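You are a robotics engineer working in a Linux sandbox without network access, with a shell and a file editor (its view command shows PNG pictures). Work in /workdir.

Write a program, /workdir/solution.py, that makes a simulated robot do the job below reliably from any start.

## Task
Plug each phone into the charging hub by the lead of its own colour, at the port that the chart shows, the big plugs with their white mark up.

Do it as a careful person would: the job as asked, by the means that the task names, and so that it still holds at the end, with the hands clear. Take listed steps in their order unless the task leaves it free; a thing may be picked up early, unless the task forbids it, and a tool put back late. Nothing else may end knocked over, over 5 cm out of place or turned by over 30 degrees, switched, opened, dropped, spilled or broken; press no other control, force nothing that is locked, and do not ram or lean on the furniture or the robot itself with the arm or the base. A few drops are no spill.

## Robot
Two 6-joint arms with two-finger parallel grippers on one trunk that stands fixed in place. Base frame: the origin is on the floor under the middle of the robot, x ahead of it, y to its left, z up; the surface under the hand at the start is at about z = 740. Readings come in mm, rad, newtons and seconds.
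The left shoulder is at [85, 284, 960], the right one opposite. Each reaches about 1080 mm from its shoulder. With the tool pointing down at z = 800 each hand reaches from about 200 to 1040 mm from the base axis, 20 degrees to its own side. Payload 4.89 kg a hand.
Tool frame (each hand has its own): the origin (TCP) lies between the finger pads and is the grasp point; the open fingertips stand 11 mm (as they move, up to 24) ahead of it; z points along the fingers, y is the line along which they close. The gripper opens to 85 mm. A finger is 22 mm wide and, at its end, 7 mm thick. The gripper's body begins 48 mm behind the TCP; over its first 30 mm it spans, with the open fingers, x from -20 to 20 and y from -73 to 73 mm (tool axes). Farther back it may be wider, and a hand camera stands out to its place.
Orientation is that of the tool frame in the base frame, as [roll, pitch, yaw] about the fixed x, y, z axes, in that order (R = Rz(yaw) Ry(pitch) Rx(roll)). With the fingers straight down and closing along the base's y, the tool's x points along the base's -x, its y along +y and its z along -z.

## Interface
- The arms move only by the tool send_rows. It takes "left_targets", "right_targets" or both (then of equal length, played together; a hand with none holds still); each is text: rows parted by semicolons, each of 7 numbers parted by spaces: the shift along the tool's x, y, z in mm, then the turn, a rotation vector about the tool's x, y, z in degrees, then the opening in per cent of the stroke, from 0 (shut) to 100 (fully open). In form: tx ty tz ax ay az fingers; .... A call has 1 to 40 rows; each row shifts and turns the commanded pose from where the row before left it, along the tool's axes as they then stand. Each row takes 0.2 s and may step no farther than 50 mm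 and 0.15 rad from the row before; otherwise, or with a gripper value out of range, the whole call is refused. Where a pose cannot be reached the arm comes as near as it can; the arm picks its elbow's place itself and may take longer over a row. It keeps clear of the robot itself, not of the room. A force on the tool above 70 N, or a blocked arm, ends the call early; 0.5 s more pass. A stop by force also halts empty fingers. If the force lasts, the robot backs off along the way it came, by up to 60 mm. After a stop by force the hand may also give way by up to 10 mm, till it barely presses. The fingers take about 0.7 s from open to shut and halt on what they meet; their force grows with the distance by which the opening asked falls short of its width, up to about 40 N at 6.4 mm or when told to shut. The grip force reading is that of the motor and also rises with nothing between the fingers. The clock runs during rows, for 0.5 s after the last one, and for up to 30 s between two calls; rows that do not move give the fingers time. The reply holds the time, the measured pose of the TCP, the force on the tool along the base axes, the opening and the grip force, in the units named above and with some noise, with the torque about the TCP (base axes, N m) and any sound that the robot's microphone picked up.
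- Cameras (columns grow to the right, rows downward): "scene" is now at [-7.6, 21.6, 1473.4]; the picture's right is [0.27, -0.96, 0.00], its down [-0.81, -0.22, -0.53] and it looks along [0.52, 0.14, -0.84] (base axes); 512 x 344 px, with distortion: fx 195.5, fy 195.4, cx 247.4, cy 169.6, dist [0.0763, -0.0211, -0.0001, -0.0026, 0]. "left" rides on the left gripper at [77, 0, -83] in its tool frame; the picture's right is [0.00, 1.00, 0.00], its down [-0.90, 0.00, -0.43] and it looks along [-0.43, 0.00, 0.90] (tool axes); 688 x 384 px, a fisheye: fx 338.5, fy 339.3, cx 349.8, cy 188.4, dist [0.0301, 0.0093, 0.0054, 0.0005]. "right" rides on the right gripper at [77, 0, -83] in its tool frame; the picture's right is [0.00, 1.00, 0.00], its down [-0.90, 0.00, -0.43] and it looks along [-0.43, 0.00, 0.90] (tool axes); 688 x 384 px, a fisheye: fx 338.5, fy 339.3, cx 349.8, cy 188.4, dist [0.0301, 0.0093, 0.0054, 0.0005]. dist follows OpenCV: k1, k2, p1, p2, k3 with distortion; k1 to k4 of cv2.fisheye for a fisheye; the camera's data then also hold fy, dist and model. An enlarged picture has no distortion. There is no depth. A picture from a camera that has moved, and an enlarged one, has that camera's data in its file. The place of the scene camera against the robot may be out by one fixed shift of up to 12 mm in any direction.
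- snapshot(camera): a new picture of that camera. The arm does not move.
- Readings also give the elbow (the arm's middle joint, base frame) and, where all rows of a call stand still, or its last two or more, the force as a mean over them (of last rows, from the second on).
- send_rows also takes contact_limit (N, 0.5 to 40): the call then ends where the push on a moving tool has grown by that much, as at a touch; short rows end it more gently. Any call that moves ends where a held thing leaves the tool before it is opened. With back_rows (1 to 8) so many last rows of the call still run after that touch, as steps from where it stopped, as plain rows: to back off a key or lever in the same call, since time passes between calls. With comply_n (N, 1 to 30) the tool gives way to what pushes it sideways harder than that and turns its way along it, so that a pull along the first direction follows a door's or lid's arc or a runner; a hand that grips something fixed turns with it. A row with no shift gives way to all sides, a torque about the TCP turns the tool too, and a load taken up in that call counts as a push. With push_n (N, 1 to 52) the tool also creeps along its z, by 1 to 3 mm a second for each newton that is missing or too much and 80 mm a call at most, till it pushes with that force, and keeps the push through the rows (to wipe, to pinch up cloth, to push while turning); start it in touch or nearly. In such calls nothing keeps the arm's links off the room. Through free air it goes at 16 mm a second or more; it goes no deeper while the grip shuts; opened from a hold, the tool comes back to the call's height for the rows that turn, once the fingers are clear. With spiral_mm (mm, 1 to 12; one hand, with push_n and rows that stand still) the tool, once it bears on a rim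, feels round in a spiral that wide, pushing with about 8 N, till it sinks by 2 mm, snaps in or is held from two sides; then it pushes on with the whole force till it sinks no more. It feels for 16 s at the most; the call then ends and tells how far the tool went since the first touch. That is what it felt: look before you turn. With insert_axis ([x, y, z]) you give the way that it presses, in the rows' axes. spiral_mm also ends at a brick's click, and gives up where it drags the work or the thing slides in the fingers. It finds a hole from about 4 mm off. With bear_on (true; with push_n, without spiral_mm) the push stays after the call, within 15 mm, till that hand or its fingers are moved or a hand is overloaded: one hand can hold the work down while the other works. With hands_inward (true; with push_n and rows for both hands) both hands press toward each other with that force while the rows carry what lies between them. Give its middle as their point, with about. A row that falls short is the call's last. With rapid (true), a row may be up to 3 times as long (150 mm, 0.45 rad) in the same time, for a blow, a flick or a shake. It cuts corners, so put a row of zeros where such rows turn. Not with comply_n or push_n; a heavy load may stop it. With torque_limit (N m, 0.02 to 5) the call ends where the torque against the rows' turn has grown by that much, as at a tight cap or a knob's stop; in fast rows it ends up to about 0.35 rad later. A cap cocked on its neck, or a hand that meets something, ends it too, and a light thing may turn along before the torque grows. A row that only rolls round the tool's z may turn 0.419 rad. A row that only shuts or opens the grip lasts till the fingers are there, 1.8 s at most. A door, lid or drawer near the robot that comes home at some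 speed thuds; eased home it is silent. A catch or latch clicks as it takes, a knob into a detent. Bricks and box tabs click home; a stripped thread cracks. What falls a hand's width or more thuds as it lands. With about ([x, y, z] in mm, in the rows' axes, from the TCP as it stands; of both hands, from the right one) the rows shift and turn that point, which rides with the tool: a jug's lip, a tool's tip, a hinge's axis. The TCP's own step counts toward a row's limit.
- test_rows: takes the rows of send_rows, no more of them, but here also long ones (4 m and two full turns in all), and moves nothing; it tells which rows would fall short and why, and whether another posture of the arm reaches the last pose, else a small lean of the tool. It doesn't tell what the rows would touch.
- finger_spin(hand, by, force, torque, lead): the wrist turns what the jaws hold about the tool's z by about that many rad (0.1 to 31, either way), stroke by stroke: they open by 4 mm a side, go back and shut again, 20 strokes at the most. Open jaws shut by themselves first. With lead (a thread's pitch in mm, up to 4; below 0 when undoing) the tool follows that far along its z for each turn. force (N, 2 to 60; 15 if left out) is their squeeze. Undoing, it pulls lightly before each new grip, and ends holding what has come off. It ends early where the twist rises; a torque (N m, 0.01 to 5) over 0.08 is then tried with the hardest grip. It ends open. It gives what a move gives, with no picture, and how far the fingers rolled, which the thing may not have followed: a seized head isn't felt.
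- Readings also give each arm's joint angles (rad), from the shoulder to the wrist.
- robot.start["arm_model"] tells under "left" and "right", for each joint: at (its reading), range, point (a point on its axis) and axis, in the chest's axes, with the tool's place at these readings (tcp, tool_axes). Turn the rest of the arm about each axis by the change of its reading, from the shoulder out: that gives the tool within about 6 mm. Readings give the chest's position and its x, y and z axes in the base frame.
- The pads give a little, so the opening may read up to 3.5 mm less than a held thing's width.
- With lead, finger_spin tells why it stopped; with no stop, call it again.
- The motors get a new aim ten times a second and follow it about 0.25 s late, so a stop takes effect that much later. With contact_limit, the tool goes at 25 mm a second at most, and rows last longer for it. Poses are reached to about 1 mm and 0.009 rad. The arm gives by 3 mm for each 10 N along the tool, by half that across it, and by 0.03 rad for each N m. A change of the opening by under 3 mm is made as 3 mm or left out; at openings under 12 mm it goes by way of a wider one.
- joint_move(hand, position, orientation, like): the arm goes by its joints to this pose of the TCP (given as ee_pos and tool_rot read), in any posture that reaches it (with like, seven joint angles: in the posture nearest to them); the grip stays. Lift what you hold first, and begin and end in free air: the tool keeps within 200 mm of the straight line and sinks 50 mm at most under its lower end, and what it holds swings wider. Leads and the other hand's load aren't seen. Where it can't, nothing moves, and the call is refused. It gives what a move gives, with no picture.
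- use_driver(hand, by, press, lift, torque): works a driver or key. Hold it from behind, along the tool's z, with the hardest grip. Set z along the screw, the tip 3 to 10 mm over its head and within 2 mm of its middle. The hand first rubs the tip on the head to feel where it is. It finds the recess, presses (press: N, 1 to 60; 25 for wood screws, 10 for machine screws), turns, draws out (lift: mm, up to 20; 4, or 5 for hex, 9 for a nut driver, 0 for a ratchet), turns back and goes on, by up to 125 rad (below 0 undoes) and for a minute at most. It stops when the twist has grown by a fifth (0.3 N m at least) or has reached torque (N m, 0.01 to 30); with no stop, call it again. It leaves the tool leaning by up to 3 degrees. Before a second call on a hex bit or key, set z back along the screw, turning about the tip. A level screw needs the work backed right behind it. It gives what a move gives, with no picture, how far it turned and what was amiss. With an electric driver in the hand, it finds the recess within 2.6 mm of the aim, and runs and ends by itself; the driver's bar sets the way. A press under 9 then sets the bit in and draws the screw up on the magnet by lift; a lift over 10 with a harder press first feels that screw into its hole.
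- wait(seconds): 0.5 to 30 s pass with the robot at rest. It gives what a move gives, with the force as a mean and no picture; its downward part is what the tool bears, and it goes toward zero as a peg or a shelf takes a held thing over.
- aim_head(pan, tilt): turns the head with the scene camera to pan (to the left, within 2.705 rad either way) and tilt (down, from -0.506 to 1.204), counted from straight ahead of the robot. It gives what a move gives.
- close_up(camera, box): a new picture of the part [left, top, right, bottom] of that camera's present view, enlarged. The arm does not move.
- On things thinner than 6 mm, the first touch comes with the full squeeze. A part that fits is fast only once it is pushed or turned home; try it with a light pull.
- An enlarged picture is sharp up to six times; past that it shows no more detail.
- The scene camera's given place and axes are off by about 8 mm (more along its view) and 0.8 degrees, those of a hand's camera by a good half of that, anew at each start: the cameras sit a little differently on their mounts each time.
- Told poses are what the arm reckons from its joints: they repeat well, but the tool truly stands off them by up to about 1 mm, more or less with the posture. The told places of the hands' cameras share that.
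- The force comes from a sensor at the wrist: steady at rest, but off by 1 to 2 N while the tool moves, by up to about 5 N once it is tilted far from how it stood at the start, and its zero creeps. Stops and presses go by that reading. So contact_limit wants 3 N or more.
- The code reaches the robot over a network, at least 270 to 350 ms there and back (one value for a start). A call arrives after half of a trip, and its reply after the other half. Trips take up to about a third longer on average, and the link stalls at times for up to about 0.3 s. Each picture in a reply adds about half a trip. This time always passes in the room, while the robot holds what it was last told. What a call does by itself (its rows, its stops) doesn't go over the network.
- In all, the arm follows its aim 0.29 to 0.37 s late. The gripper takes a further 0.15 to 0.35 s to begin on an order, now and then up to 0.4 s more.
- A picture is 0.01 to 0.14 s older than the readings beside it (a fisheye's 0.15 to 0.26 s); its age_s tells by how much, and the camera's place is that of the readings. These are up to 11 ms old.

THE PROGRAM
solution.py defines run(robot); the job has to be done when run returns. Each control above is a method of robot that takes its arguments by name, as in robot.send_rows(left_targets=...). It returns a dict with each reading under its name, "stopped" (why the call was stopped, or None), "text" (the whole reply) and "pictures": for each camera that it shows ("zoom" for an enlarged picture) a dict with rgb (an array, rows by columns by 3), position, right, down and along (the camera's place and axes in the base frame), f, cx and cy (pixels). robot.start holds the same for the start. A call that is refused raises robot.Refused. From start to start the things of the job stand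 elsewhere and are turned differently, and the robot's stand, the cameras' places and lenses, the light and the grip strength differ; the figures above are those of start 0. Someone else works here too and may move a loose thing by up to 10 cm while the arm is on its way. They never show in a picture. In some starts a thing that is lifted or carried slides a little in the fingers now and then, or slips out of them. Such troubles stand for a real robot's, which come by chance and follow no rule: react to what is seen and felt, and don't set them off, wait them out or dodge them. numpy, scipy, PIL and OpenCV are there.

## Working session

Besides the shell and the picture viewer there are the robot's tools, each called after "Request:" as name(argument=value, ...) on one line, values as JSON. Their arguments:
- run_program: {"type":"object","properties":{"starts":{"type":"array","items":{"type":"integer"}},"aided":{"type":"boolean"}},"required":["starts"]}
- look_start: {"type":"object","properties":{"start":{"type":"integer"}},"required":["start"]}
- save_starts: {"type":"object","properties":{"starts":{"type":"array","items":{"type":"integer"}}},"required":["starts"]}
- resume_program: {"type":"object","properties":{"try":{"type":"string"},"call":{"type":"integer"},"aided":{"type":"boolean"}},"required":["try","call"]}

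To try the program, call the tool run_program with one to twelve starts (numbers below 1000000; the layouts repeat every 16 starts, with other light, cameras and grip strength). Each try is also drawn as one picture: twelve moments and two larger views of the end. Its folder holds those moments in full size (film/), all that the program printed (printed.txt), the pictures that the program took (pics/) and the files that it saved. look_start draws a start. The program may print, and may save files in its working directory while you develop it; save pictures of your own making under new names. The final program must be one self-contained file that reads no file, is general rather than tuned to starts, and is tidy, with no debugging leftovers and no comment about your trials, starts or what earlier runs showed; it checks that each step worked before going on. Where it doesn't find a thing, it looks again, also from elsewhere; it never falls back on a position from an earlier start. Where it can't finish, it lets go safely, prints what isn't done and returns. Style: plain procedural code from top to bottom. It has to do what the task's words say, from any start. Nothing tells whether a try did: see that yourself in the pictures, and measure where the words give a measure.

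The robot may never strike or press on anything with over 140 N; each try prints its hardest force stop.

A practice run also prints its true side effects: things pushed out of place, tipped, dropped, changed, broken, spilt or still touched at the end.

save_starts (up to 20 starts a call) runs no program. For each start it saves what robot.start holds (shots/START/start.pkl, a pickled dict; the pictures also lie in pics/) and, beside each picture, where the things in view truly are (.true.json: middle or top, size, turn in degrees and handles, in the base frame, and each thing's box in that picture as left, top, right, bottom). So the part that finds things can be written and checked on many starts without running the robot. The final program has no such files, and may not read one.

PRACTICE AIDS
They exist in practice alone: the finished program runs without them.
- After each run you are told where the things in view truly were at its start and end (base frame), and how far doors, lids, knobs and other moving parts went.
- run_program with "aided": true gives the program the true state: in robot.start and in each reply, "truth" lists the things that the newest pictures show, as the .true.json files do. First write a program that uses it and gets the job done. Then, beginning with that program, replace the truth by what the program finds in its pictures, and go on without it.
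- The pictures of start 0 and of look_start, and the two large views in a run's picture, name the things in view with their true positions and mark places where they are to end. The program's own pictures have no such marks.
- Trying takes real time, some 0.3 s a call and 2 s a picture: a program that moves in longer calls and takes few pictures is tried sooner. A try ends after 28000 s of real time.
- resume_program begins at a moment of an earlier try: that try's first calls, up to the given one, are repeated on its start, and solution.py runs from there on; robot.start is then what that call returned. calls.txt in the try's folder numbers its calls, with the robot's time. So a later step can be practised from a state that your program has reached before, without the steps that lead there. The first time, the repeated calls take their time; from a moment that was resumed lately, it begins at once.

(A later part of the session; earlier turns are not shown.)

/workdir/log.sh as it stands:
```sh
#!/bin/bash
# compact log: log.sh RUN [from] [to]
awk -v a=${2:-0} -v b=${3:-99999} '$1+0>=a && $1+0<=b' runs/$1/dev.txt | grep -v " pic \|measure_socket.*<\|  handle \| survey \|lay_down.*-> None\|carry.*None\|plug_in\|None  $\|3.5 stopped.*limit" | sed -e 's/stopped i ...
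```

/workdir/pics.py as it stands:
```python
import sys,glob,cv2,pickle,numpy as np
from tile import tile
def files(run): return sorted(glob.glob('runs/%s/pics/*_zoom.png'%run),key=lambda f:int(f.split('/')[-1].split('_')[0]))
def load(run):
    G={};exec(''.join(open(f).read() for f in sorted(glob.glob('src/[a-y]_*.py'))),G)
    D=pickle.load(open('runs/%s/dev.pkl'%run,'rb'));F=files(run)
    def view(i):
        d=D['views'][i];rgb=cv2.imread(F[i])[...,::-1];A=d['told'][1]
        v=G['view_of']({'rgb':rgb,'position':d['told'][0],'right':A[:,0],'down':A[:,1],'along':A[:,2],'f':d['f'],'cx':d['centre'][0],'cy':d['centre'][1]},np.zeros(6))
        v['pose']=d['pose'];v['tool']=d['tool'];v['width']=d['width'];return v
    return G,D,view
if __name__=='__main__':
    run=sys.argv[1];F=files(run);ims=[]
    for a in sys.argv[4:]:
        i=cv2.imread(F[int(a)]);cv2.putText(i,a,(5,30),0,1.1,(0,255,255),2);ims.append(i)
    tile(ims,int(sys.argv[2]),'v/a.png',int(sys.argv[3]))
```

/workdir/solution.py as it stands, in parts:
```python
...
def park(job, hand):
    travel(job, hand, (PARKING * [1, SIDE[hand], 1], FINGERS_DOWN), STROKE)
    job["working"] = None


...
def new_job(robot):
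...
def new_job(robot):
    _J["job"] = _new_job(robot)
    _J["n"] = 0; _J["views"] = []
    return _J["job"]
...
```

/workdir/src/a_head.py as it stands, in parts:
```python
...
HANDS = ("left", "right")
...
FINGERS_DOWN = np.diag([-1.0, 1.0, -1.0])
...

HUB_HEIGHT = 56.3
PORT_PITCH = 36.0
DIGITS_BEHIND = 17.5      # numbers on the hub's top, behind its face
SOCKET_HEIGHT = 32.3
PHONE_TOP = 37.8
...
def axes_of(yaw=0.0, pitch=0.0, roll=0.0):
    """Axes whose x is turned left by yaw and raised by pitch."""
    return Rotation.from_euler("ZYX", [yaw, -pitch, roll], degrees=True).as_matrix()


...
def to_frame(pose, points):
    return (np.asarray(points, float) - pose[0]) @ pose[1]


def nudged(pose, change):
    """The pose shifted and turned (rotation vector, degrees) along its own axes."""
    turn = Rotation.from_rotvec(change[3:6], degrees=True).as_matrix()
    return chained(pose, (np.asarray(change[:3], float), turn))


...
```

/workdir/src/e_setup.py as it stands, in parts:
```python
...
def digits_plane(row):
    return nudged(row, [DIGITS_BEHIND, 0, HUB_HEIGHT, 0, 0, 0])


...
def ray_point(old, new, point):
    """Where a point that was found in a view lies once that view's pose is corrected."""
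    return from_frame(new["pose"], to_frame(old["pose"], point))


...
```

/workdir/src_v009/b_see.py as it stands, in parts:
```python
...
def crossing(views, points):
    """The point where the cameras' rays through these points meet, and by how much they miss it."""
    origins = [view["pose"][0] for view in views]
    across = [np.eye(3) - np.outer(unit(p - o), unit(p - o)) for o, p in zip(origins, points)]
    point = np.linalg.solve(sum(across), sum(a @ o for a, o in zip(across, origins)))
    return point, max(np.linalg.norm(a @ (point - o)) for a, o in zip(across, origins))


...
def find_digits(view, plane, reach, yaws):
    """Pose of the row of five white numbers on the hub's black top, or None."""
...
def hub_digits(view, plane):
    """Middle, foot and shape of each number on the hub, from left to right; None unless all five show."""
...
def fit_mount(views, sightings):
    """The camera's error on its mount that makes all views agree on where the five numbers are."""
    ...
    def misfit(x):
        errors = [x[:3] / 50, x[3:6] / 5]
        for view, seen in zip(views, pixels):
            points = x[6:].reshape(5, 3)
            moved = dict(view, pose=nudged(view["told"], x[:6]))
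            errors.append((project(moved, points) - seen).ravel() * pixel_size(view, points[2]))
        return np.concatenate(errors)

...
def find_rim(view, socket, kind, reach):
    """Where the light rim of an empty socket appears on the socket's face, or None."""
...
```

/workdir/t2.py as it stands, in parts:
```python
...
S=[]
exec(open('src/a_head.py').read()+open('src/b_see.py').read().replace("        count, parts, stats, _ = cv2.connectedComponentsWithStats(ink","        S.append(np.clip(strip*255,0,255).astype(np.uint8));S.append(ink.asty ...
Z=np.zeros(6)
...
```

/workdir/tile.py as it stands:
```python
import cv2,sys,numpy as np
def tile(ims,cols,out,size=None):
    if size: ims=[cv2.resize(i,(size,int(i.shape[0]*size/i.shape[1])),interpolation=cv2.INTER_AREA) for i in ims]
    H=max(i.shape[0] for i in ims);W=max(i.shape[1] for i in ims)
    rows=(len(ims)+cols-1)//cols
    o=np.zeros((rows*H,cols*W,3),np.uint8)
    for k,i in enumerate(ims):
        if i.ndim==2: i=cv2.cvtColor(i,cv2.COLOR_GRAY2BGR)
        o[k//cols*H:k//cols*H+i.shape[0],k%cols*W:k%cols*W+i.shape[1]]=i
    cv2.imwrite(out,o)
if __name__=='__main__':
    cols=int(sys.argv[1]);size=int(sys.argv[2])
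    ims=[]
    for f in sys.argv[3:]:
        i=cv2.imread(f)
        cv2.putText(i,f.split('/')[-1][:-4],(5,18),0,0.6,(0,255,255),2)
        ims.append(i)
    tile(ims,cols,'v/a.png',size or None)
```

```bash
cd /workdir && for s in 5 10 11 13; do echo == $s; ./log.sh 010_start$s 0 9999 160| grep  ">> handle\|inspect.*None\|grip.*None\|carry\|held_pose.*None\|False\|heard: [tp]" | sed 's/the force on.*//; s/>> handle//; s/hold -> {pose:<\(.*\)>, op.*ready/\1/; s/ None)/)/; s/\.[0-9]//g; s/  */ /g; s/(\([a-z]\)[a-z]* \([bs]\)[a-z]*)/\1\2/' | tr '\n' ';' | cut -c1-2000; echo; done
```

```text
== 5
 72 (ps); 138 (pb); 198 (os); 258 (ob); 318 (rs <[-170 -20 4] [-26 -0 0]>); 363 (rb); 420 (rs); 489 (bs); 504 [-84 184 0] [4 -0 -0]:False, blocked:0, back_out:00}; 518 grip L -> None; 521 (bs); 530 [-137 180 0] [7 -0 0]:False, blocked:0, back_out:480}; 565 (bs); 624 (bb); 637 [-106 150 1] [80 -0 0]:False, blocked:0, back_out:400}; 659 carry (left) -> r9: ; 675 (bb); 698 grip L -> None; 701 (bb); 709 [-152 71 1] [67 -0 0]:False, blocked:0, back_out:55}; 745 (yb); 817 (ys); 894 (bb); 907 [-123 24 1] [26 -0 0]:False, blocked:0, back_out:00}; 927 carry (left) -> r8: ; 946 heard ['heard: pop']; 946 (bb);1032 is_seated R -> False;1041 (ys);

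== 10
 75 (rb); 140 (rs); 207 (os); 274 (ob); 334 (yb); 403 (ys); 485 (ps); 553 (pb); 567 [-131 -104 2] [49 -0 0]:False, blocked:0, back_out:00}; 602 (pb); 656 (bs); 730 (bb); 743 [-65 165 6] [74 -0 0]:False, blocked:545, back_out:55}; 773 heard ['heard: pop']; 802 is_seated L -> False; 826 (rs); 877 (bb); 885 [-79 162 7] [60 -0 0]:False, blocked:380, back_out:55}; 901 carry (left) -> r2: ; 914 (bb); 923 [-44 194 1] [49 -21 12]:False, blocked:165, back_out:00}; 936 grip L -> None; 940 (bb); 948 [-79 155 7] [50 -0 0]:False, blocked:405, back_out:55}; 977 heard ['heard: pop'];1006 is_seated L -> False;1030 (rs);1085 (bb);1093 [-83 83 16] [-119 -0 0]:False, blocked:305, back_out:480};1138 (bb);1146 [-87 71 16] [-158 -25 12]:False, blocked:905, back_out:250};1165 carry (left) -> r2: ;1181 (bb);1189 [-55 95 12] [-152 -0 0]:False, blocked:895, back_out:55};1212 grip L -> None;1218 (bb);1226 [-91 64 10] [-138 -10 -12]:False, blocked:400, back_out:270};1269 (bb);1314 push_home L -> False;

== 11
 75 (rb); 138 (rs); 195 push_home L -> False; 217 (yb); 289 (ys); 325 grip L -> None; 329 (ys); 355 grip L -> None; 358 (ys); 369 [-51 -334 0] [-54 -0 0]:False, blocked:0, back_out:00}; 406 (os); 469 (ob); 534 (ps); 598 (pb); 664 (bs); 692 grip L -> None; 696 (bs); 704 [-116 207 0] [19 -0 -0]:False, blocked:0, back_out:120}; 738 (bs); 760 grip L -> None; 763 (bs); 786 grip L -> None; 789 (bs); 798 [-119 244 -0] [22 -0 -0]:False, blocked:0, back_out:00}; 834 (bs); 894 (bb); 956 (ys); 979 grip L -> None; 983 (ys); 992 [-87 -274 1] [-61 -1 0]:False, blocked:0, back_out:00};1029 (ys);1053 grip L -> None;1056 (ys);1080 grip L -> None;1083 (ys);1092 [-164 -269 0] [-63 -0 -0]:False, blocked:0, back_out:00};1130 (ys);

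== 13
 76 (ps); 139 (pb); 202 (os); 230 grip R -> None; 233 (os); 258 grip R -> None; 261 (os); 271 [-111 -100 2] [9 -0 0]:False, blocked:280, back_out:55}; 292 grip R -> None; 295 (os); 305 [-104 -97 2] [11 -0 0]:False, blocked:440, back_out:55}; 326 grip R -> None; 329 (ob); 394 (rs <[-140 -40 4] [-23 -0 0]>); 419 grip L -> None; 422 (rb <[-130 300 4] [63 -0 0]>); 472 (rs); 504 grip L -> None; 507 (rs); 517 [-140 33 -0] [-30 -0 0]:False, blocked:0, back_out:00}; 555 (bs); 625 (bb); 695 (rs); 704 [-81 42 16] [-32 0 0]:False, blocked:0, back_out:00}; 741 (rs); 764 grip L -> None; 767 (rs); 791 grip L -> None; 794 (rs); 803 [-80 106 -0] [-18 -0 0]:False, blocked:0, back_out:00}; 837 (rs); 891 (rb); 957 (yb);1029 (ys);1064 carry (right) -> r3: the held thing left the tool; the commanded pose is now the measured one;1075 (ys);1084 [-63 -343 2] [-67 -0 -0]:False, blocked:0, back_out:00};1124 (ys);1211 (os);1225 [-111 -95 2] [9 -0 0]:False, blocked:60, back_out:55};1261 (os);
```

```bash
cd /workdir && python3 - <<'EOF'
import cv2,glob
from tile import tile
ims=[]
for s in range(14):
    f=sorted(glob.glob('runs/0[01][09]_start%d/map_00.png'%s))[-1]
    i=cv2.imread(f);cv2.putText(i,str(s),(5,40),0,1.4,(0,255,255),3)
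    for y in (236,150,72,36,0,-36,-72,-150,-236,-322): cv2.line(i,(470-30-y,0),(470-30-y,14),(255,255,255),2)
    ims.append(i)
tile(ims,3,'v/a.png',640)
EOF
```

```text
(no output)
```

View /workdir/v/a.png

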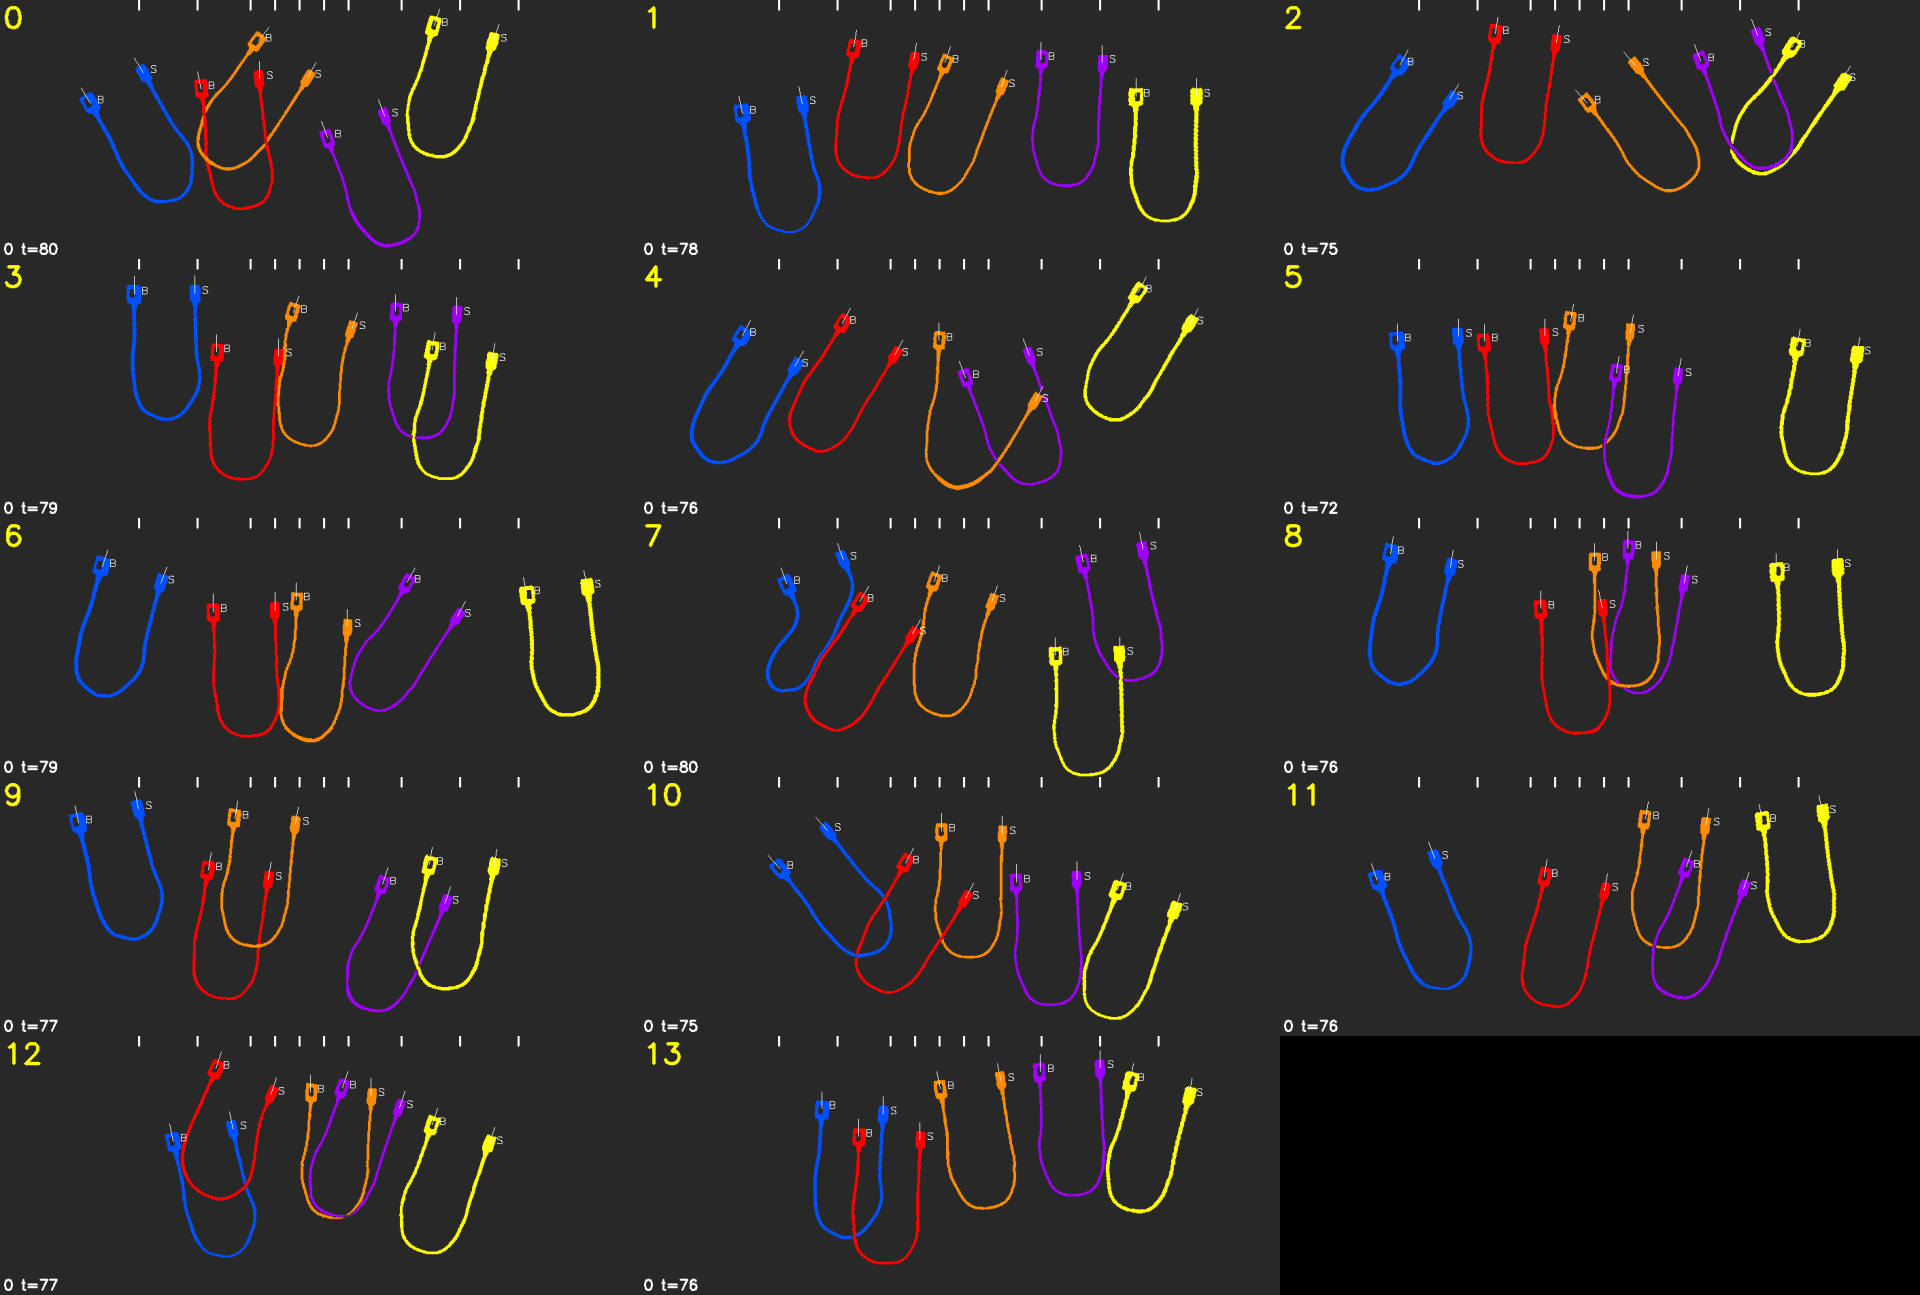

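```bash
cd /workdir && cat > t8.py <<'EOF'
import sys,pickle,re,numpy as np,glob
from pics import load
from multiprocessing import Pool
def one(run):
    G,D,view=load(run);globals().update(G)
    L=open('runs/%s/dev.txt'%run).read().splitlines()
    out={'cal':{},'sock':[],'row':D['row'],'mount':D['mount']};pics=[]
    for l in L:
        if ' pic ' in l: pics.append(int(l.split()[-1]));continue
        if 'calibrated' in l:
            hand=l.split()[2];vs=[];S=[];F=[]
            for i in pics:
                if D['views'][i]['cam']!=hand: continue
                v=view(i);v['pose']=v['told']
                pl=find_digits(v,digits_plane(D['row']),(40,45),range(-6,7,2));dg=pl and hub_digits(v,pl)
                if dg: vs.append({k:v[k] for k in('told','pose','f','centre')});S.append(np.array([d[0] for d in dg]));F.append(np.array([d[1] for d in dg]))
            out['cal'][hand]=vs,S,F
        m=re.search(r'measure_socket \((\w+) \((\w+) (\w+)\)\) -> <',l)
        if m and len(pics)>=2:
            hand,plug=m[1],(m[2],m[3]);vs=[view(i) for i in pics[-2:]]
            if all(D['views'][i]['cam']==hand for i in pics[-2:]):
                r=[find_rim(v,D['sockets'][plug],plug[1],9) for v in vs]
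                if all(x is not None for x in r): out['sock'].append((hand,plug,[{k:v[k] for k in('told','pose','f','centre')} for v in vs],r))
        pics=[]
    return out
if __name__=='__main__':
    runs=[r.split('/')[-1] for r in sorted(glob.glob('runs/009_*')+glob.glob('runs/010_*'))]
    R=dict(zip(runs,Pool(6).map(one,runs)));pickle.dump(R,open('cal.pkl','wb'))
EOF
time python3 t8.py; cat > t9.py <<'EOF'
import pickle,glob,numpy as np
exec(''.join(open(f).read() for f in sorted(glob.glob('src/[a-y]_*.py'))))
np.set_printoptions(precision=2,suppress=True,linewidth=200)
R=pickle.load(open('cal.pkl','rb'));A=[]
for run,o in R.items():
    for hand in HANDS:
        vs,S,F=o['cal'][hand];m,P,mis=fit_mount(vs,S)
        z=[crossing([dict(v,pose=nudged(v['told'],m)) for v in w],[ray_point(v,dict(v,pose=nudged(v['told'],m)),p) for v,p in zip(w,r)])[0][2] for h,plug,w,r in o['sock'] if h==hand]
        print(run[4:],hand,len(vs),'mis %.2f'%mis,'len %.2f'%np.linalg.norm(P[0]-P[4]),'zdig %.1f'%P[:,2].mean(),'zsock %.1f sd %.1f'%(np.mean(z),np.std(z)),m)
        A.append((P-P.mean(0)).ravel())
print(np.mean(A,0).reshape(5,3),np.std(A,0).reshape(5,3))
EOF
python3 t9.py; nproc
```

```text
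start1 left 6 mis 0.10 len 143.75 zdig 795.1 zsock 771.3 sd 0.4 [-3.23  4.43 -6.28  0.57  0.4  -0.11]
start1 right 6 mis 0.10 len 143.07 zdig 797.2 zsock 771.7 sd 0.4 [ 5.47  0.5   3.03 -0.01  0.16 -0.18]
start4 left 6 mis 0.05 len 143.61 zdig 795.5 zsock 771.4 sd 0.1 [ 2.43 -3.71  7.62  0.16 -0.08  0.1 ]
start4 right 6 mis 0.07 len 142.54 zdig 797.2 zsock 771.2 sd 0.3 [-4.04  0.5  -6.71  0.05  0.31  0.  ]
start0 left 6 mis 0.12 len 144.47 zdig 794.7 zsock 771.7 sd 0.4 [ 8.42  2.86 -0.43 -0.02 -0.17 -0.14]
start0 right 6 mis 0.06 len 144.17 zdig 795.9 zsock 772.6 sd 0.2 [-0.54  3.64 -2.94  0.54  0.08  0.17]
start10 left 6 mis 0.05 len 143.50 zdig 795.5 zsock 770.7 sd 0.2 [ 0.96 -2.4  -2.04  0.05  0.04 -0.13]
start10 right 6 mis 0.08 len 142.83 zdig 798.0 zsock 772.2 sd 0.2 [-5.37 -0.23 -0.4  -0.07 -0.1  -0.05]
start11 left 6 mis 0.10 len 142.46 zdig 794.6 zsock 768.8 sd 0.3 [-2.59 -3.33  3.24  0.28  0.46  0.35]
start11 right 6 mis 0.08 len 144.42 zdig 796.8 zsock 773.9 sd 0.1 [ 4.44  1.26 -0.66  0.09  0.37 -0.16]
start12 left 6 mis 0.08 len 143.75 zdig 794.7 zsock 770.7 sd 0.4 [ 1.27 -0.32  1.   -0.14  0.09  0.09]
start12 right 6 mis 0.11 len 140.23 zdig 797.5 zsock 767.9 sd 0.3 [-2.91 -1.1  -3.33  0.38  0.11 -0.01]
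start13 left 6 mis 0.07 len 142.67 zdig 795.4 zsock 769.4 sd 0.4 [ 1.93  0.06 -0.68 -0.25 -0.9   0.45]
start13 right 6 mis 0.08 len 142.89 zdig 797.5 zsock 771.8 sd 0.4 [ 0.16 -5.24  2.51  0.15 -0.09  0.29]
start2 left 6 mis 0.10 len 142.66 zdig 796.1 zsock 770.2 sd 0.3 [ 1.21 -1.23 -3.4   0.44 -0.15  0.63]
start2 right 6 mis 0.07 len 143.86 zdig 796.1 zsock 772.4 sd 0.6 [-1.06  1.18 -3.91 -0.25 -0.69  0.52]
start3 left 6 mis 0.12 len 143.86 zdig 795.1 zsock 770.8 sd 0.2 [-2.14  0.96 -5.77  0.19 -0.12  0.1 ]
start3 right 6 mis 0.06 len 142.82 zdig 797.3 zsock 771.9 sd 0.2 [ 3.31  1.26  3.55 -0.41 -0.35  0.4 ]
start5 left 6 mis 0.13 len 142.59 zdig 795.2 zsock 769.4 sd 0.4 [-0.13  2.14  0.49 -0.05 -0.53 -0.6 ]
start5 right 6 mis 0.11 len 141.57 zdig 797.2 zsock 770.3 sd 0.2 [ 2.8  -4.08 -0.87 -0.42 -0.16  0.48]
start6 left 6 mis 0.12 len 144.64 zdig 795.3 zsock 772.4 sd 0.5 [ 2.2  -0.59  0.82 -0.   -0.37  0.29]
start6 right 6 mis 0.06 len 143.60 zdig 796.8 zsock 772.5 sd 0.2 [ 0.12  2.46 -1.48  0.15 -0.61  0.35]
start7 left 6 mis 0.10 len 143.89 zdig 795.3 zsock 771.2 sd 0.4 [-2.49  1.99  7.46 -0.41 -0.34  0.54]
start7 right 6 mis 0.10 len 144.26 zdig 797.2 zsock 773.6 sd 0.6 [-0.63  3.25  1.63  0.3  -0.56  0.1 ]
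start8 left 6 mis 0.12 len 144.33 zdig 794.2 zsock 771.0 sd 0.4 [-1.06 -0.4  -3.87 -0.36  0.53  0.2 ]
start8 right 6 mis 0.06 len 144.92 zdig 796.3 zsock 774.0 sd 0.3 [ -0.04  -2.77 -11.38  -0.62  -0.06  -0.09]
start9 left 6 mis 0.03 len 143.71 zdig 795.6 zsock 771.5 sd 0.2 [ 0.54 -0.76 -2.48 -0.06  0.    0.31]
start9 right 6 mis 0.06 len 143.79 zdig 796.4 zsock 772.4 sd 0.3 [-0.88  0.98 -1.82 -0.12 -0.23  0.19]
[[ -0.8   72.17   0.03]
 [ -0.16  36.21   0.02]
 [  0.34  -0.5    0.01]
 [  0.01 -36.68  -0.03]
 [  0.61 -71.21  -0.03]] [[0.28 0.49 0.21]
 [0.14 0.25 0.1 ]
 [0.01 0.03 0.02]
 [0.15 0.25 0.1 ]
 [0.28 0.5  0.19]]
2
real	0m23.053s
user	0m42.060s
sys	0m2.067s
```

```bash
cd /workdir && python3 - <<'EOF'
def sub(f,a,b):
    s=open(f).read(); assert s.count(a)==1,(f,a,s.count(a)); open(f,'w').write(s.replace(a,b))
sub('src/b_see.py','''        errors = [x[:3] / 50, x[3:6] / 5]
        for view, seen in zip(views, pixels):
            points = x[6:].reshape(5, 3)
''','''        points = x[6:].reshape(5, 3)
        errors = [x[:3] / 50, x[3:6] / 5, [3 * (np.linalg.norm(points[0] - points[4]) - DIGITS_SPAN)]]
        for view, seen in zip(views, pixels):
''')
sub('src/a_head.py','SOCKET_HEIGHT =','DIGITS_SPAN = 143.6       # from the middle of the first number to that of the last\nSOCKET_HEIGHT =')
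EOF
python3 t9.py | head -28 | awk '{print $1,$2,$5,$9,$11,$9-$11}' | column -c 200
```

```text
bash: column: command not found
```

```bash
cd /workdir && python3 t9.py | head -28 | awk '{print $1,$2,$5,$9,$11,$9-$11}' | paste - - 
```

```text
start1 left 0.10 795.1 771.1 24	start1 right 0.10 797.1 772.4 24.7
start4 left 0.05 795.6 771.4 24.2	start4 right 0.08 797.1 772.6 24.5
start0 left 0.12 794.7 770.6 24.1	start0 right 0.07 795.9 771.8 24.1
start10 left 0.05 795.5 770.8 24.7	start10 right 0.08 797.9 773.2 24.7
start11 left 0.11 794.6 770.3 24.3	start11 right 0.08 796.9 772.9 24
start12 left 0.08 794.8 770.5 24.3	start12 right 0.13 797.3 772.4 24.9
start13 left 0.07 795.4 770.6 24.8	start13 right 0.08 797.4 772.7 24.7
start2 left 0.11 796.1 771.4 24.7	start2 right 0.07 796.1 772.0 24.1
start3 left 0.12 795.1 770.5 24.6	start3 right 0.06 797.2 772.9 24.3
start5 left 0.13 795.1 770.8 24.3	start5 right 0.12 797.1 772.9 24.2
start6 left 0.12 795.4 771.0 24.4	start6 right 0.06 796.8 772.5 24.3
start7 left 0.10 795.3 770.8 24.5	start7 right 0.10 797.2 772.8 24.4
start8 left 0.12 794.2 770.0 24.2	start8 right 0.07 796.4 772.3 24.1
start9 left 0.03 795.6 771.3 24.3	start9 right 0.06 796.4 772.2 24.2
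```

```bash
cd /workdir && sed -i 's/^HUB_HEIGHT = 56.3/HUB_HEIGHT = 56.4/; s/^SOCKET_HEIGHT = 32.3/SOCKET_HEIGHT = 32.0/' src/a_head.py && cat src/[a-h]_*.py > solution.py && cat >> solution.py <<'EOF'
def run(robot):
    job = new_job(robot)
    for hand in HANDS: park(job, hand)
    shown = 0
    for hand in ("right",):
      for yaw in (0, 90, -90, 160, -160):
        line = []
        for x in (100, 140, 180, 220):
            s = ""
            for y in range(400, -601, -100):
                A = axes_of(yaw) @ FINGERS_DOWN
                path = [job["aim"][hand], (np.array([400., y, 860]), FINGERS_DOWN), (np.array([300., y, 860]), A), (np.array([300., y, 764]), A), (np.array([x, y, 764.]), A)]
                rows = [[*to_frame(a, b[0]), *Rotation.from_matrix(a[1].T @ b[1]).as_rotvec(degrees=True), 20] for a, b in zip(path, path[1:])]
                r = robot.test_rows(**{hand + "_targets": ";".join(" ".join(f"{n:.3f}" for n in row) for row in rows)})
                t = r["text"]
                bad = "short" in t and "none" not in t.lower() and "no row" not in t.lower()
                if shown < 2 and (x, y) in ((100, 0), (220, -300)): print(t[:500]); shown += 1
                s += "x" if bad else "."
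            line.append("%d:%s" % (x, s))
        print(hand, yaw, " ".join(line))
    print(robot.start["arm_model"]["right"])
EOF
cat > t10.py <<'EOF'
import cv2,glob,numpy as np,sys
from itertools import permutations
pal=np.array([[0,0,255],[0,140,255],[0,255,255],[255,80,0],[255,0,160]])
N='ROYBP'
def labels(f):
    im=cv2.imread(f);L=np.zeros(im.shape[:2],np.uint8)
    for k,c in enumerate(pal): L[(im==c).all(-1)]=k+1
    return L
if __name__=='__main__':
  for s in range(14):
    L=labels(sorted(glob.glob('runs/0[01][09]_start%d/map_00.png'%s))[-1]);o=[]
    for r in (9,13):
      disc=cv2.getStructuringElement(cv2.MORPH_ELLIPSE,(r,r))
      for a,b in permutations(range(5),2):
        m=(cv2.morphologyEx(np.uint8(L==b+1),cv2.MORPH_CLOSE,disc)>0)&(L==a+1)
        if m.sum(): o.append('%s>%s:%d'%(N[a],N[b],m.sum()))
      o.append('|')
    print(s,*o)
EOF
python3 t10.py
```

```text
0 R>O:2 | R>O:7 O>R:3 |
1 | |
2 | |
3 Y>P:3 | Y>P:3 |
4 O>P:2 | O>P:4 |
5 | R>O:2 P>O:5 |
6 | |
7 R>O:1 | Y>P:2 |
8 R>O:2 | R>O:17 |
9 O>R:8 | O>R:10 |
10 R>O:8 R>B:1 O>R:1 B>R:4 | R>O:12 R>B:10 B>R:6 |
11 P>O:1 | P>O:3 |
12 | R>B:6 |
13 R>B:6 | R>B:10 |
```

Request:
run_program(starts=[3], aided=true)

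```text
start 3: the program ran to its end; ended at 97 s after 222 calls; force stops 0; side effects: none; picture: runs/011_start3/film.png
truly, at the start (base frame, mm): red lead middle [293.0, 137.0, 742.0]; big red plug middle [407.0, 172.0, 744.0], turned -95.0 degrees; small red plug middle [399.0, 82.0, 744.0], turned -95.0 degrees; yellow lead middle [293.0, -168.0, 744.0]; big yellow plug middle [411.0, -144.0, 744.0], turned -100.0 degrees; small yellow plug middle [394.0, -232.0, 744.0], turned -101.0 degrees; blue lead middle [383.0, 250.0, 742.0]; big blue plug middle [494.0, 295.0, 744.0], turned -90.0 degrees; small blue plug middle [493.0, 205.0, 744.0], turned -90.0 degrees; orange lead middle [345.0, 38.0, 742.0]; big orange plug middle [467.0, 61.0, 744.0], turned -107.0 degrees; small orange plug middle [440.0, -25.0, 744.0], turned -107.0 degrees; purple lead middle [354.0, -131.0, 742.0]; big purple plug middle [467.0, -91.0, 744.0], turned -93.0 degrees; small purple plug middle [462.0, -181.0, 744.0], turned -93.0 degrees
truly, at the end (base frame, mm): red lead middle [293.0, 137.0, 742.0]; big red plug middle [407.0, 172.0, 744.0], turned -95.0 degrees; small red plug middle [399.0, 82.0, 744.0], turned -95.0 degrees; yellow lead middle [293.0, -168.0, 744.0]; big yellow plug middle [411.0, -144.0, 744.0], turned -100.0 degrees; small yellow plug middle [394.0, -232.0, 744.0], turned -101.0 degrees; blue lead middle [383.0, 250.0, 742.0]; big blue plug middle [494.0, 295.0, 744.0], turned -90.0 degrees; small blue plug middle [493.0, 205.0, 744.0], turned -90.0 degrees; orange lead middle [345.0, 38.0, 742.0]; big orange plug middle [467.0, 61.0, 744.0], turned -107.0 degrees; small orange plug middle [440.0, -25.0, 744.0], turned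 -107.0 degrees; purple lead middle [354.0, -131.0, 742.0]; big purple plug middle [467.0, -91.0, 744.0], turned -93.0 degrees; small purple plug middle [462.0, -181.0, 744.0], turned -93.0 degrees; boxed phone middle [385.0, -617.0, 748.0], turned 0.0 degrees
right hand would fall short: row 4 (row 4: the arm would meet the robot's body; short by 78.0 mm and 0.0 rad; no clear posture reaches the last pose from here)
right hand would fall short: row 3, 4 (row 3: the arm would meet the robot's body; short by 23.0 mm and 0.0 rad; another posture of the arm reaches the last pose)
right 0 100:xxxxxxxxxxx 140:xxxxxxxxxxx 180:xxx...xxxxx 220:xx....xxxxx
right 90 100:xxxxxxxxxxx 140:xxxxxxxxxxx 180:xxxxxxxxxxx 220:xxxxxxxxxxx
right -90 100:xxxxxxxxxxx 140:xxxxxxxxxxx 180:xxxxxxxxxxx 220:xxxxxxxxxxx
right 160 100:xxxxxxxxxxx 140:xxxxxxxxxxx 180:xxxxxxxxxxx 220:xx....xxxxx
right -160 100:xxxxxxxxxxx 140:xxxxxxxxxxx 180:xxxxxxxxxxx 220:xxxxxxxxxxx
{'at': [0.08692, -0.07924, 0.0, 1.74393, 1.6647, 1.57115, 0.08692], 'range': [[-2.96706, 2.96706], [-1.65806, 1.95477], [0.0, 0.0], [0.03491, 2.86234], [-1.15192, 4.76475], [-2.96706, 2.96706], [-3.05433, 3.05433]], 'point': [[60.0, -420.0, 0.0], [48.0, -282.5, 0.0], [48.0, -282.5, 0.0], [25.9, -415.9, 423.7], [414.7, -382.1, 386.9], [403.7, -255.5, 386.9], [503.3, -246.9, 286.9]], 'axis': [[0.0, 0.0, 1.0], [-0.0868, 0.9962, 0.0], [0.0, 0.0, 0.0], [-0.0868, 0.9962, 0.0], [0.0868, -0.9962, 0.0], [-0.9962, -0.0868, 0.0001], [0.0, -0.0003, -1.0]], 'slides': [False, False, False, False, False, False, False], 'tcp': [503.3, -246.9, 144.8], 'tool_axes': [[-1.0, -0.0001, 0.0], [-0.0001, 1.0, -0.0003], [0.0, -0.0003, -1.0]]}
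```

```bash
cd /workdir && cat src/[a-h]_*.py > solution.py && cat >> solution.py <<'EOF'
import re
def run(robot):
    job = new_job(robot)
    for hand in HANDS: park(job, hand)
    hand = "right"
    for z in (764, 850):
      print("z", z, "y", list(range(400, -601, -100)))
      for yaw in (0, 90, -90, 160, -160):
            s = []
            for y in range(400, -601, -100):
                A = axes_of(yaw) @ FINGERS_DOWN
                path = [job["aim"][hand], (np.array([500., y, 860]), FINGERS_DOWN), (np.array([500., y, z]), axes_of(yaw / 2) @ FINGERS_DOWN)] + [(np.array([x, y, z], float), A) for x in range(500, 99, -20)]
                rows = [[*to_frame(a, b[0]), *Rotation.from_matrix(a[1].T @ b[1]).as_rotvec(degrees=True), 20] for a, b in zip(path, path[1:])]
                t = robot.test_rows(**{hand + "_targets": ";".join(" ".join(f"{n:.3f}" for n in row) for row in rows)})["text"]
                m = re.search(r"short: row (\d+)", t)
                s.append("%3d%s" % (500 - 20 * (int(m[1]) - 4), "b" if "body" in t else "j" if "joint" in t else "?") if m else " 100")
                if m and "body" not in t and z == 764 and y in (400, -600): print("   ", t[:160])
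            print("%5d" % yaw, *s)
    print(t)
EOF
```

```text
(no output)
```

Request:
run_program(starts=[3], aided=true)

```text
start 3: the program ran to its end; ended at 52 s after 112 calls; force stops 0; side effects: none; picture: runs/012_start3/film.png
truly, at the start (base frame, mm): red lead middle [293.0, 137.0, 742.0]; big red plug middle [407.0, 172.0, 744.0], turned -95.0 degrees; small red plug middle [399.0, 82.0, 744.0], turned -95.0 degrees; yellow lead middle [293.0, -168.0, 744.0]; big yellow plug middle [411.0, -144.0, 744.0], turned -100.0 degrees; small yellow plug middle [394.0, -232.0, 744.0], turned -101.0 degrees; blue lead middle [383.0, 250.0, 742.0]; big blue plug middle [494.0, 295.0, 744.0], turned -90.0 degrees; small blue plug middle [493.0, 205.0, 744.0], turned -90.0 degrees; orange lead middle [345.0, 38.0, 742.0]; big orange plug middle [467.0, 61.0, 744.0], turned -107.0 degrees; small orange plug middle [440.0, -25.0, 744.0], turned -107.0 degrees; purple lead middle [354.0, -131.0, 742.0]; big purple plug middle [467.0, -91.0, 744.0], turned -93.0 degrees; small purple plug middle [462.0, -181.0, 744.0], turned -93.0 degrees
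truly, at the end (base frame, mm): red lead middle [293.0, 137.0, 742.0]; big red plug middle [407.0, 172.0, 744.0], turned -95.0 degrees; small red plug middle [399.0, 82.0, 744.0], turned -95.0 degrees; yellow lead middle [293.0, -168.0, 744.0]; big yellow plug middle [411.0, -144.0, 744.0], turned -100.0 degrees; small yellow plug middle [394.0, -232.0, 744.0], turned -101.0 degrees; blue lead middle [383.0, 250.0, 742.0]; big blue plug middle [494.0, 295.0, 744.0], turned -90.0 degrees; small blue plug middle [493.0, 205.0, 744.0], turned -90.0 degrees; orange lead middle [345.0, 38.0, 742.0]; big orange plug middle [467.0, 61.0, 744.0], turned -107.0 degrees; small orange plug middle [440.0, -25.0, 744.0], turned -107.0 degrees; purple lead middle [354.0, -131.0, 742.0]; big purple plug middle [467.0, -91.0, 744.0], turned -93.0 degrees; small purple plug middle [462.0, -181.0, 744.0], turned -93.0 degrees; boxed phone middle [385.0, -617.0, 748.0], turned 0.0 degrees
z 764 y [400, 300, 200, 100, 0, -100, -200, -300, -400, -500, -600]
    right hand would fall short: row 1, 2, 3, 13, 14, 15, 16, 17, 18, 19, 20, 21, 22, 23 (row 1: joint 3 at its end (1 is at the shoulder); short by 18.0 mm and 0.0
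    0 560j 280? 220? 180b 180b 180b 240b 320b 340b 320b 280b
    right hand would fall short: row 1, 2, 3, 13, 14, 15, 16, 17, 18, 19, 20, 21, 22, 23 (row 1: joint 3 at its end (1 is at the shoulder); short by 18.0 mm and 0.0
   90 560j 280? 240b 240b 240b 240b 240b 320b 340b 320b 280b
    right hand would fall short: row 1, 2, 3, 13, 14, 15, 16, 17, 18, 19, 20, 21, 22, 23 (row 1: joint 3 at its end (1 is at the shoulder); short by 18.0 mm and 0.0
  -90 560j 280? 240b 240b 240b 240b 240b 320b 340b 320b 280b
    right hand would fall short: row 1, 2, 3, 13, 14, 15, 16, 17, 18, 19, 20, 21, 22, 23 (row 1: joint 3 at its end (1 is at the shoulder); short by 18.0 mm and 0.0
    right hand would fall short: row 3, 4, 5, 6, 7, 8, 9, 10, 11, 12, 13, 14, 15, 16, 17, 18, 19, 20, 21, 22, 23 (row 3: joint 6 at its end (1 is at the shoulder); 
  160 560j 280? 220? 200b 200b 200b 220b 320b 480j 520j 520j
    right hand would fall short: row 1, 2, 3, 4, 5, 6, 7, 8, 9, 10, 11, 12, 13, 14, 15, 16, 17, 18, 19, 20, 21, 22, 23 (row 1: joint 3 at its end (1 is at the shoul
 -160 560j 520j 520j 520j 520j 520j 340j 320b 340b 320b 280b
z 850 y [400, 300, 200, 100, 0, -100, -200, -300, -400, -500, -600]
    0 560j 340? 240?  100  100  100  100 260b 300b 280b 200b
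   90 560j 300? 220?  100  100  100  100 260b 300b 280b 220j
  -90 560j 300? 240?  100  100  100  100 260b 300b 280b 200b
  160 560j 280? 240?  100  100  100  100 260b 480j 520j 520j
 -160 560j 520j 520j 520j 520j 520j 340j 260b 300b 280b 200b
right hand would fall short: row 19, 20, 21, 22, 23 (row 19: the arm would meet the robot's body; short by 14.0 mm and 0.0 rad; no clear posture reaches the last pose from here; it does with the tool turned by [0.244, 0.087, 0.0] rad about the base axes)
```

```bash
cd /workdir && cat > t10.py <<'EOF'
import cv2,glob,numpy as np,sys
from itertools import permutations,combinations
from scipy.spatial.distance import cdist
from tile import tile
pal=np.array([[0,0,255],[0,140,255],[0,255,255],[255,80,0],[255,0,160]])
N='ROYBP'
def labels(f):
    im=cv2.imread(f);L=np.zeros(im.shape[:2],np.uint8)
    for k,c in enumerate(pal): L[(im==c).all(-1)]=k+1
    return L
def cuts(L):
    out=[]
    for b in range(1,6):
        n,parts,st,_=cv2.connectedComponentsWithStats(np.uint8(L==b))
        P=[np.argwhere(parts==i) for i in range(1,n) if st[i,4]>25]
        for p,q in combinations(P,2):
            d=cdist(p,q);i,j=np.unravel_index(d.argmin(),d.shape)
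            line=np.int32(np.linspace(p[i],q[j],20).round());c=np.bincount(L[tuple(line.T)],minlength=6);c[b]=0
            if d.min()<45: out.append((c[1:].argmax()+1,b,c,line[10],d.min()))
    return out
if __name__=='__main__':
  crops=[]
  for s in range(14):
    f=sorted(glob.glob('runs/0[01][09]_start%d/map_00.png'%s))[-1];L=labels(f);o=[]
    for a,b,c,p,d in cuts(L):
        o.append('%s>%s:%d/%d(%.0f)'%(N[a-1],N[b-1],c[a],c.sum(),d))
        im=cv2.resize(cv2.copyMakeBorder(cv2.imread(f),30,30,30,30,0)[p[0]:p[0]+60,p[1]:p[1]+60],None,fx=3,fy=3,interpolation=0);cv2.putText(im,'%d %s>%s'%(s,N[a-1],N[b-1]),(3,15),0,.5,(255,255,255));crops.append(im)
    print(s,*o)
  tile(crops,8,'v/a.png')
EOF
python3 t10.py
```

```text
0 O>R:16/16(7) R>O:16/16(6) R>O:14/14(5)
1
2 P>Y:11/16(8) Y>P:9/16(9)
3 Y>P:10/16(6)
4 R>P:0/11(8) R>P:0/7(18) O>P:11/16(6) R>P:0/10(2)
5 P>O:10/16(7) R>O:0/6(12)
6
7 R>O:0/10(2) Y>P:10/16(8)
8 R>O:16/16(6) O>P:12/16(9)
9 O>R:16/16(6) Y>P:10/16(9)
10 B>R:12/16(5) R>O:13/14(5) R>B:14/16(6)
11 P>O:10/16(6)
12 R>O:0/14(5) R>B:15/16(6) R>P:0/14(4)
13 R>B:15/16(7)
```

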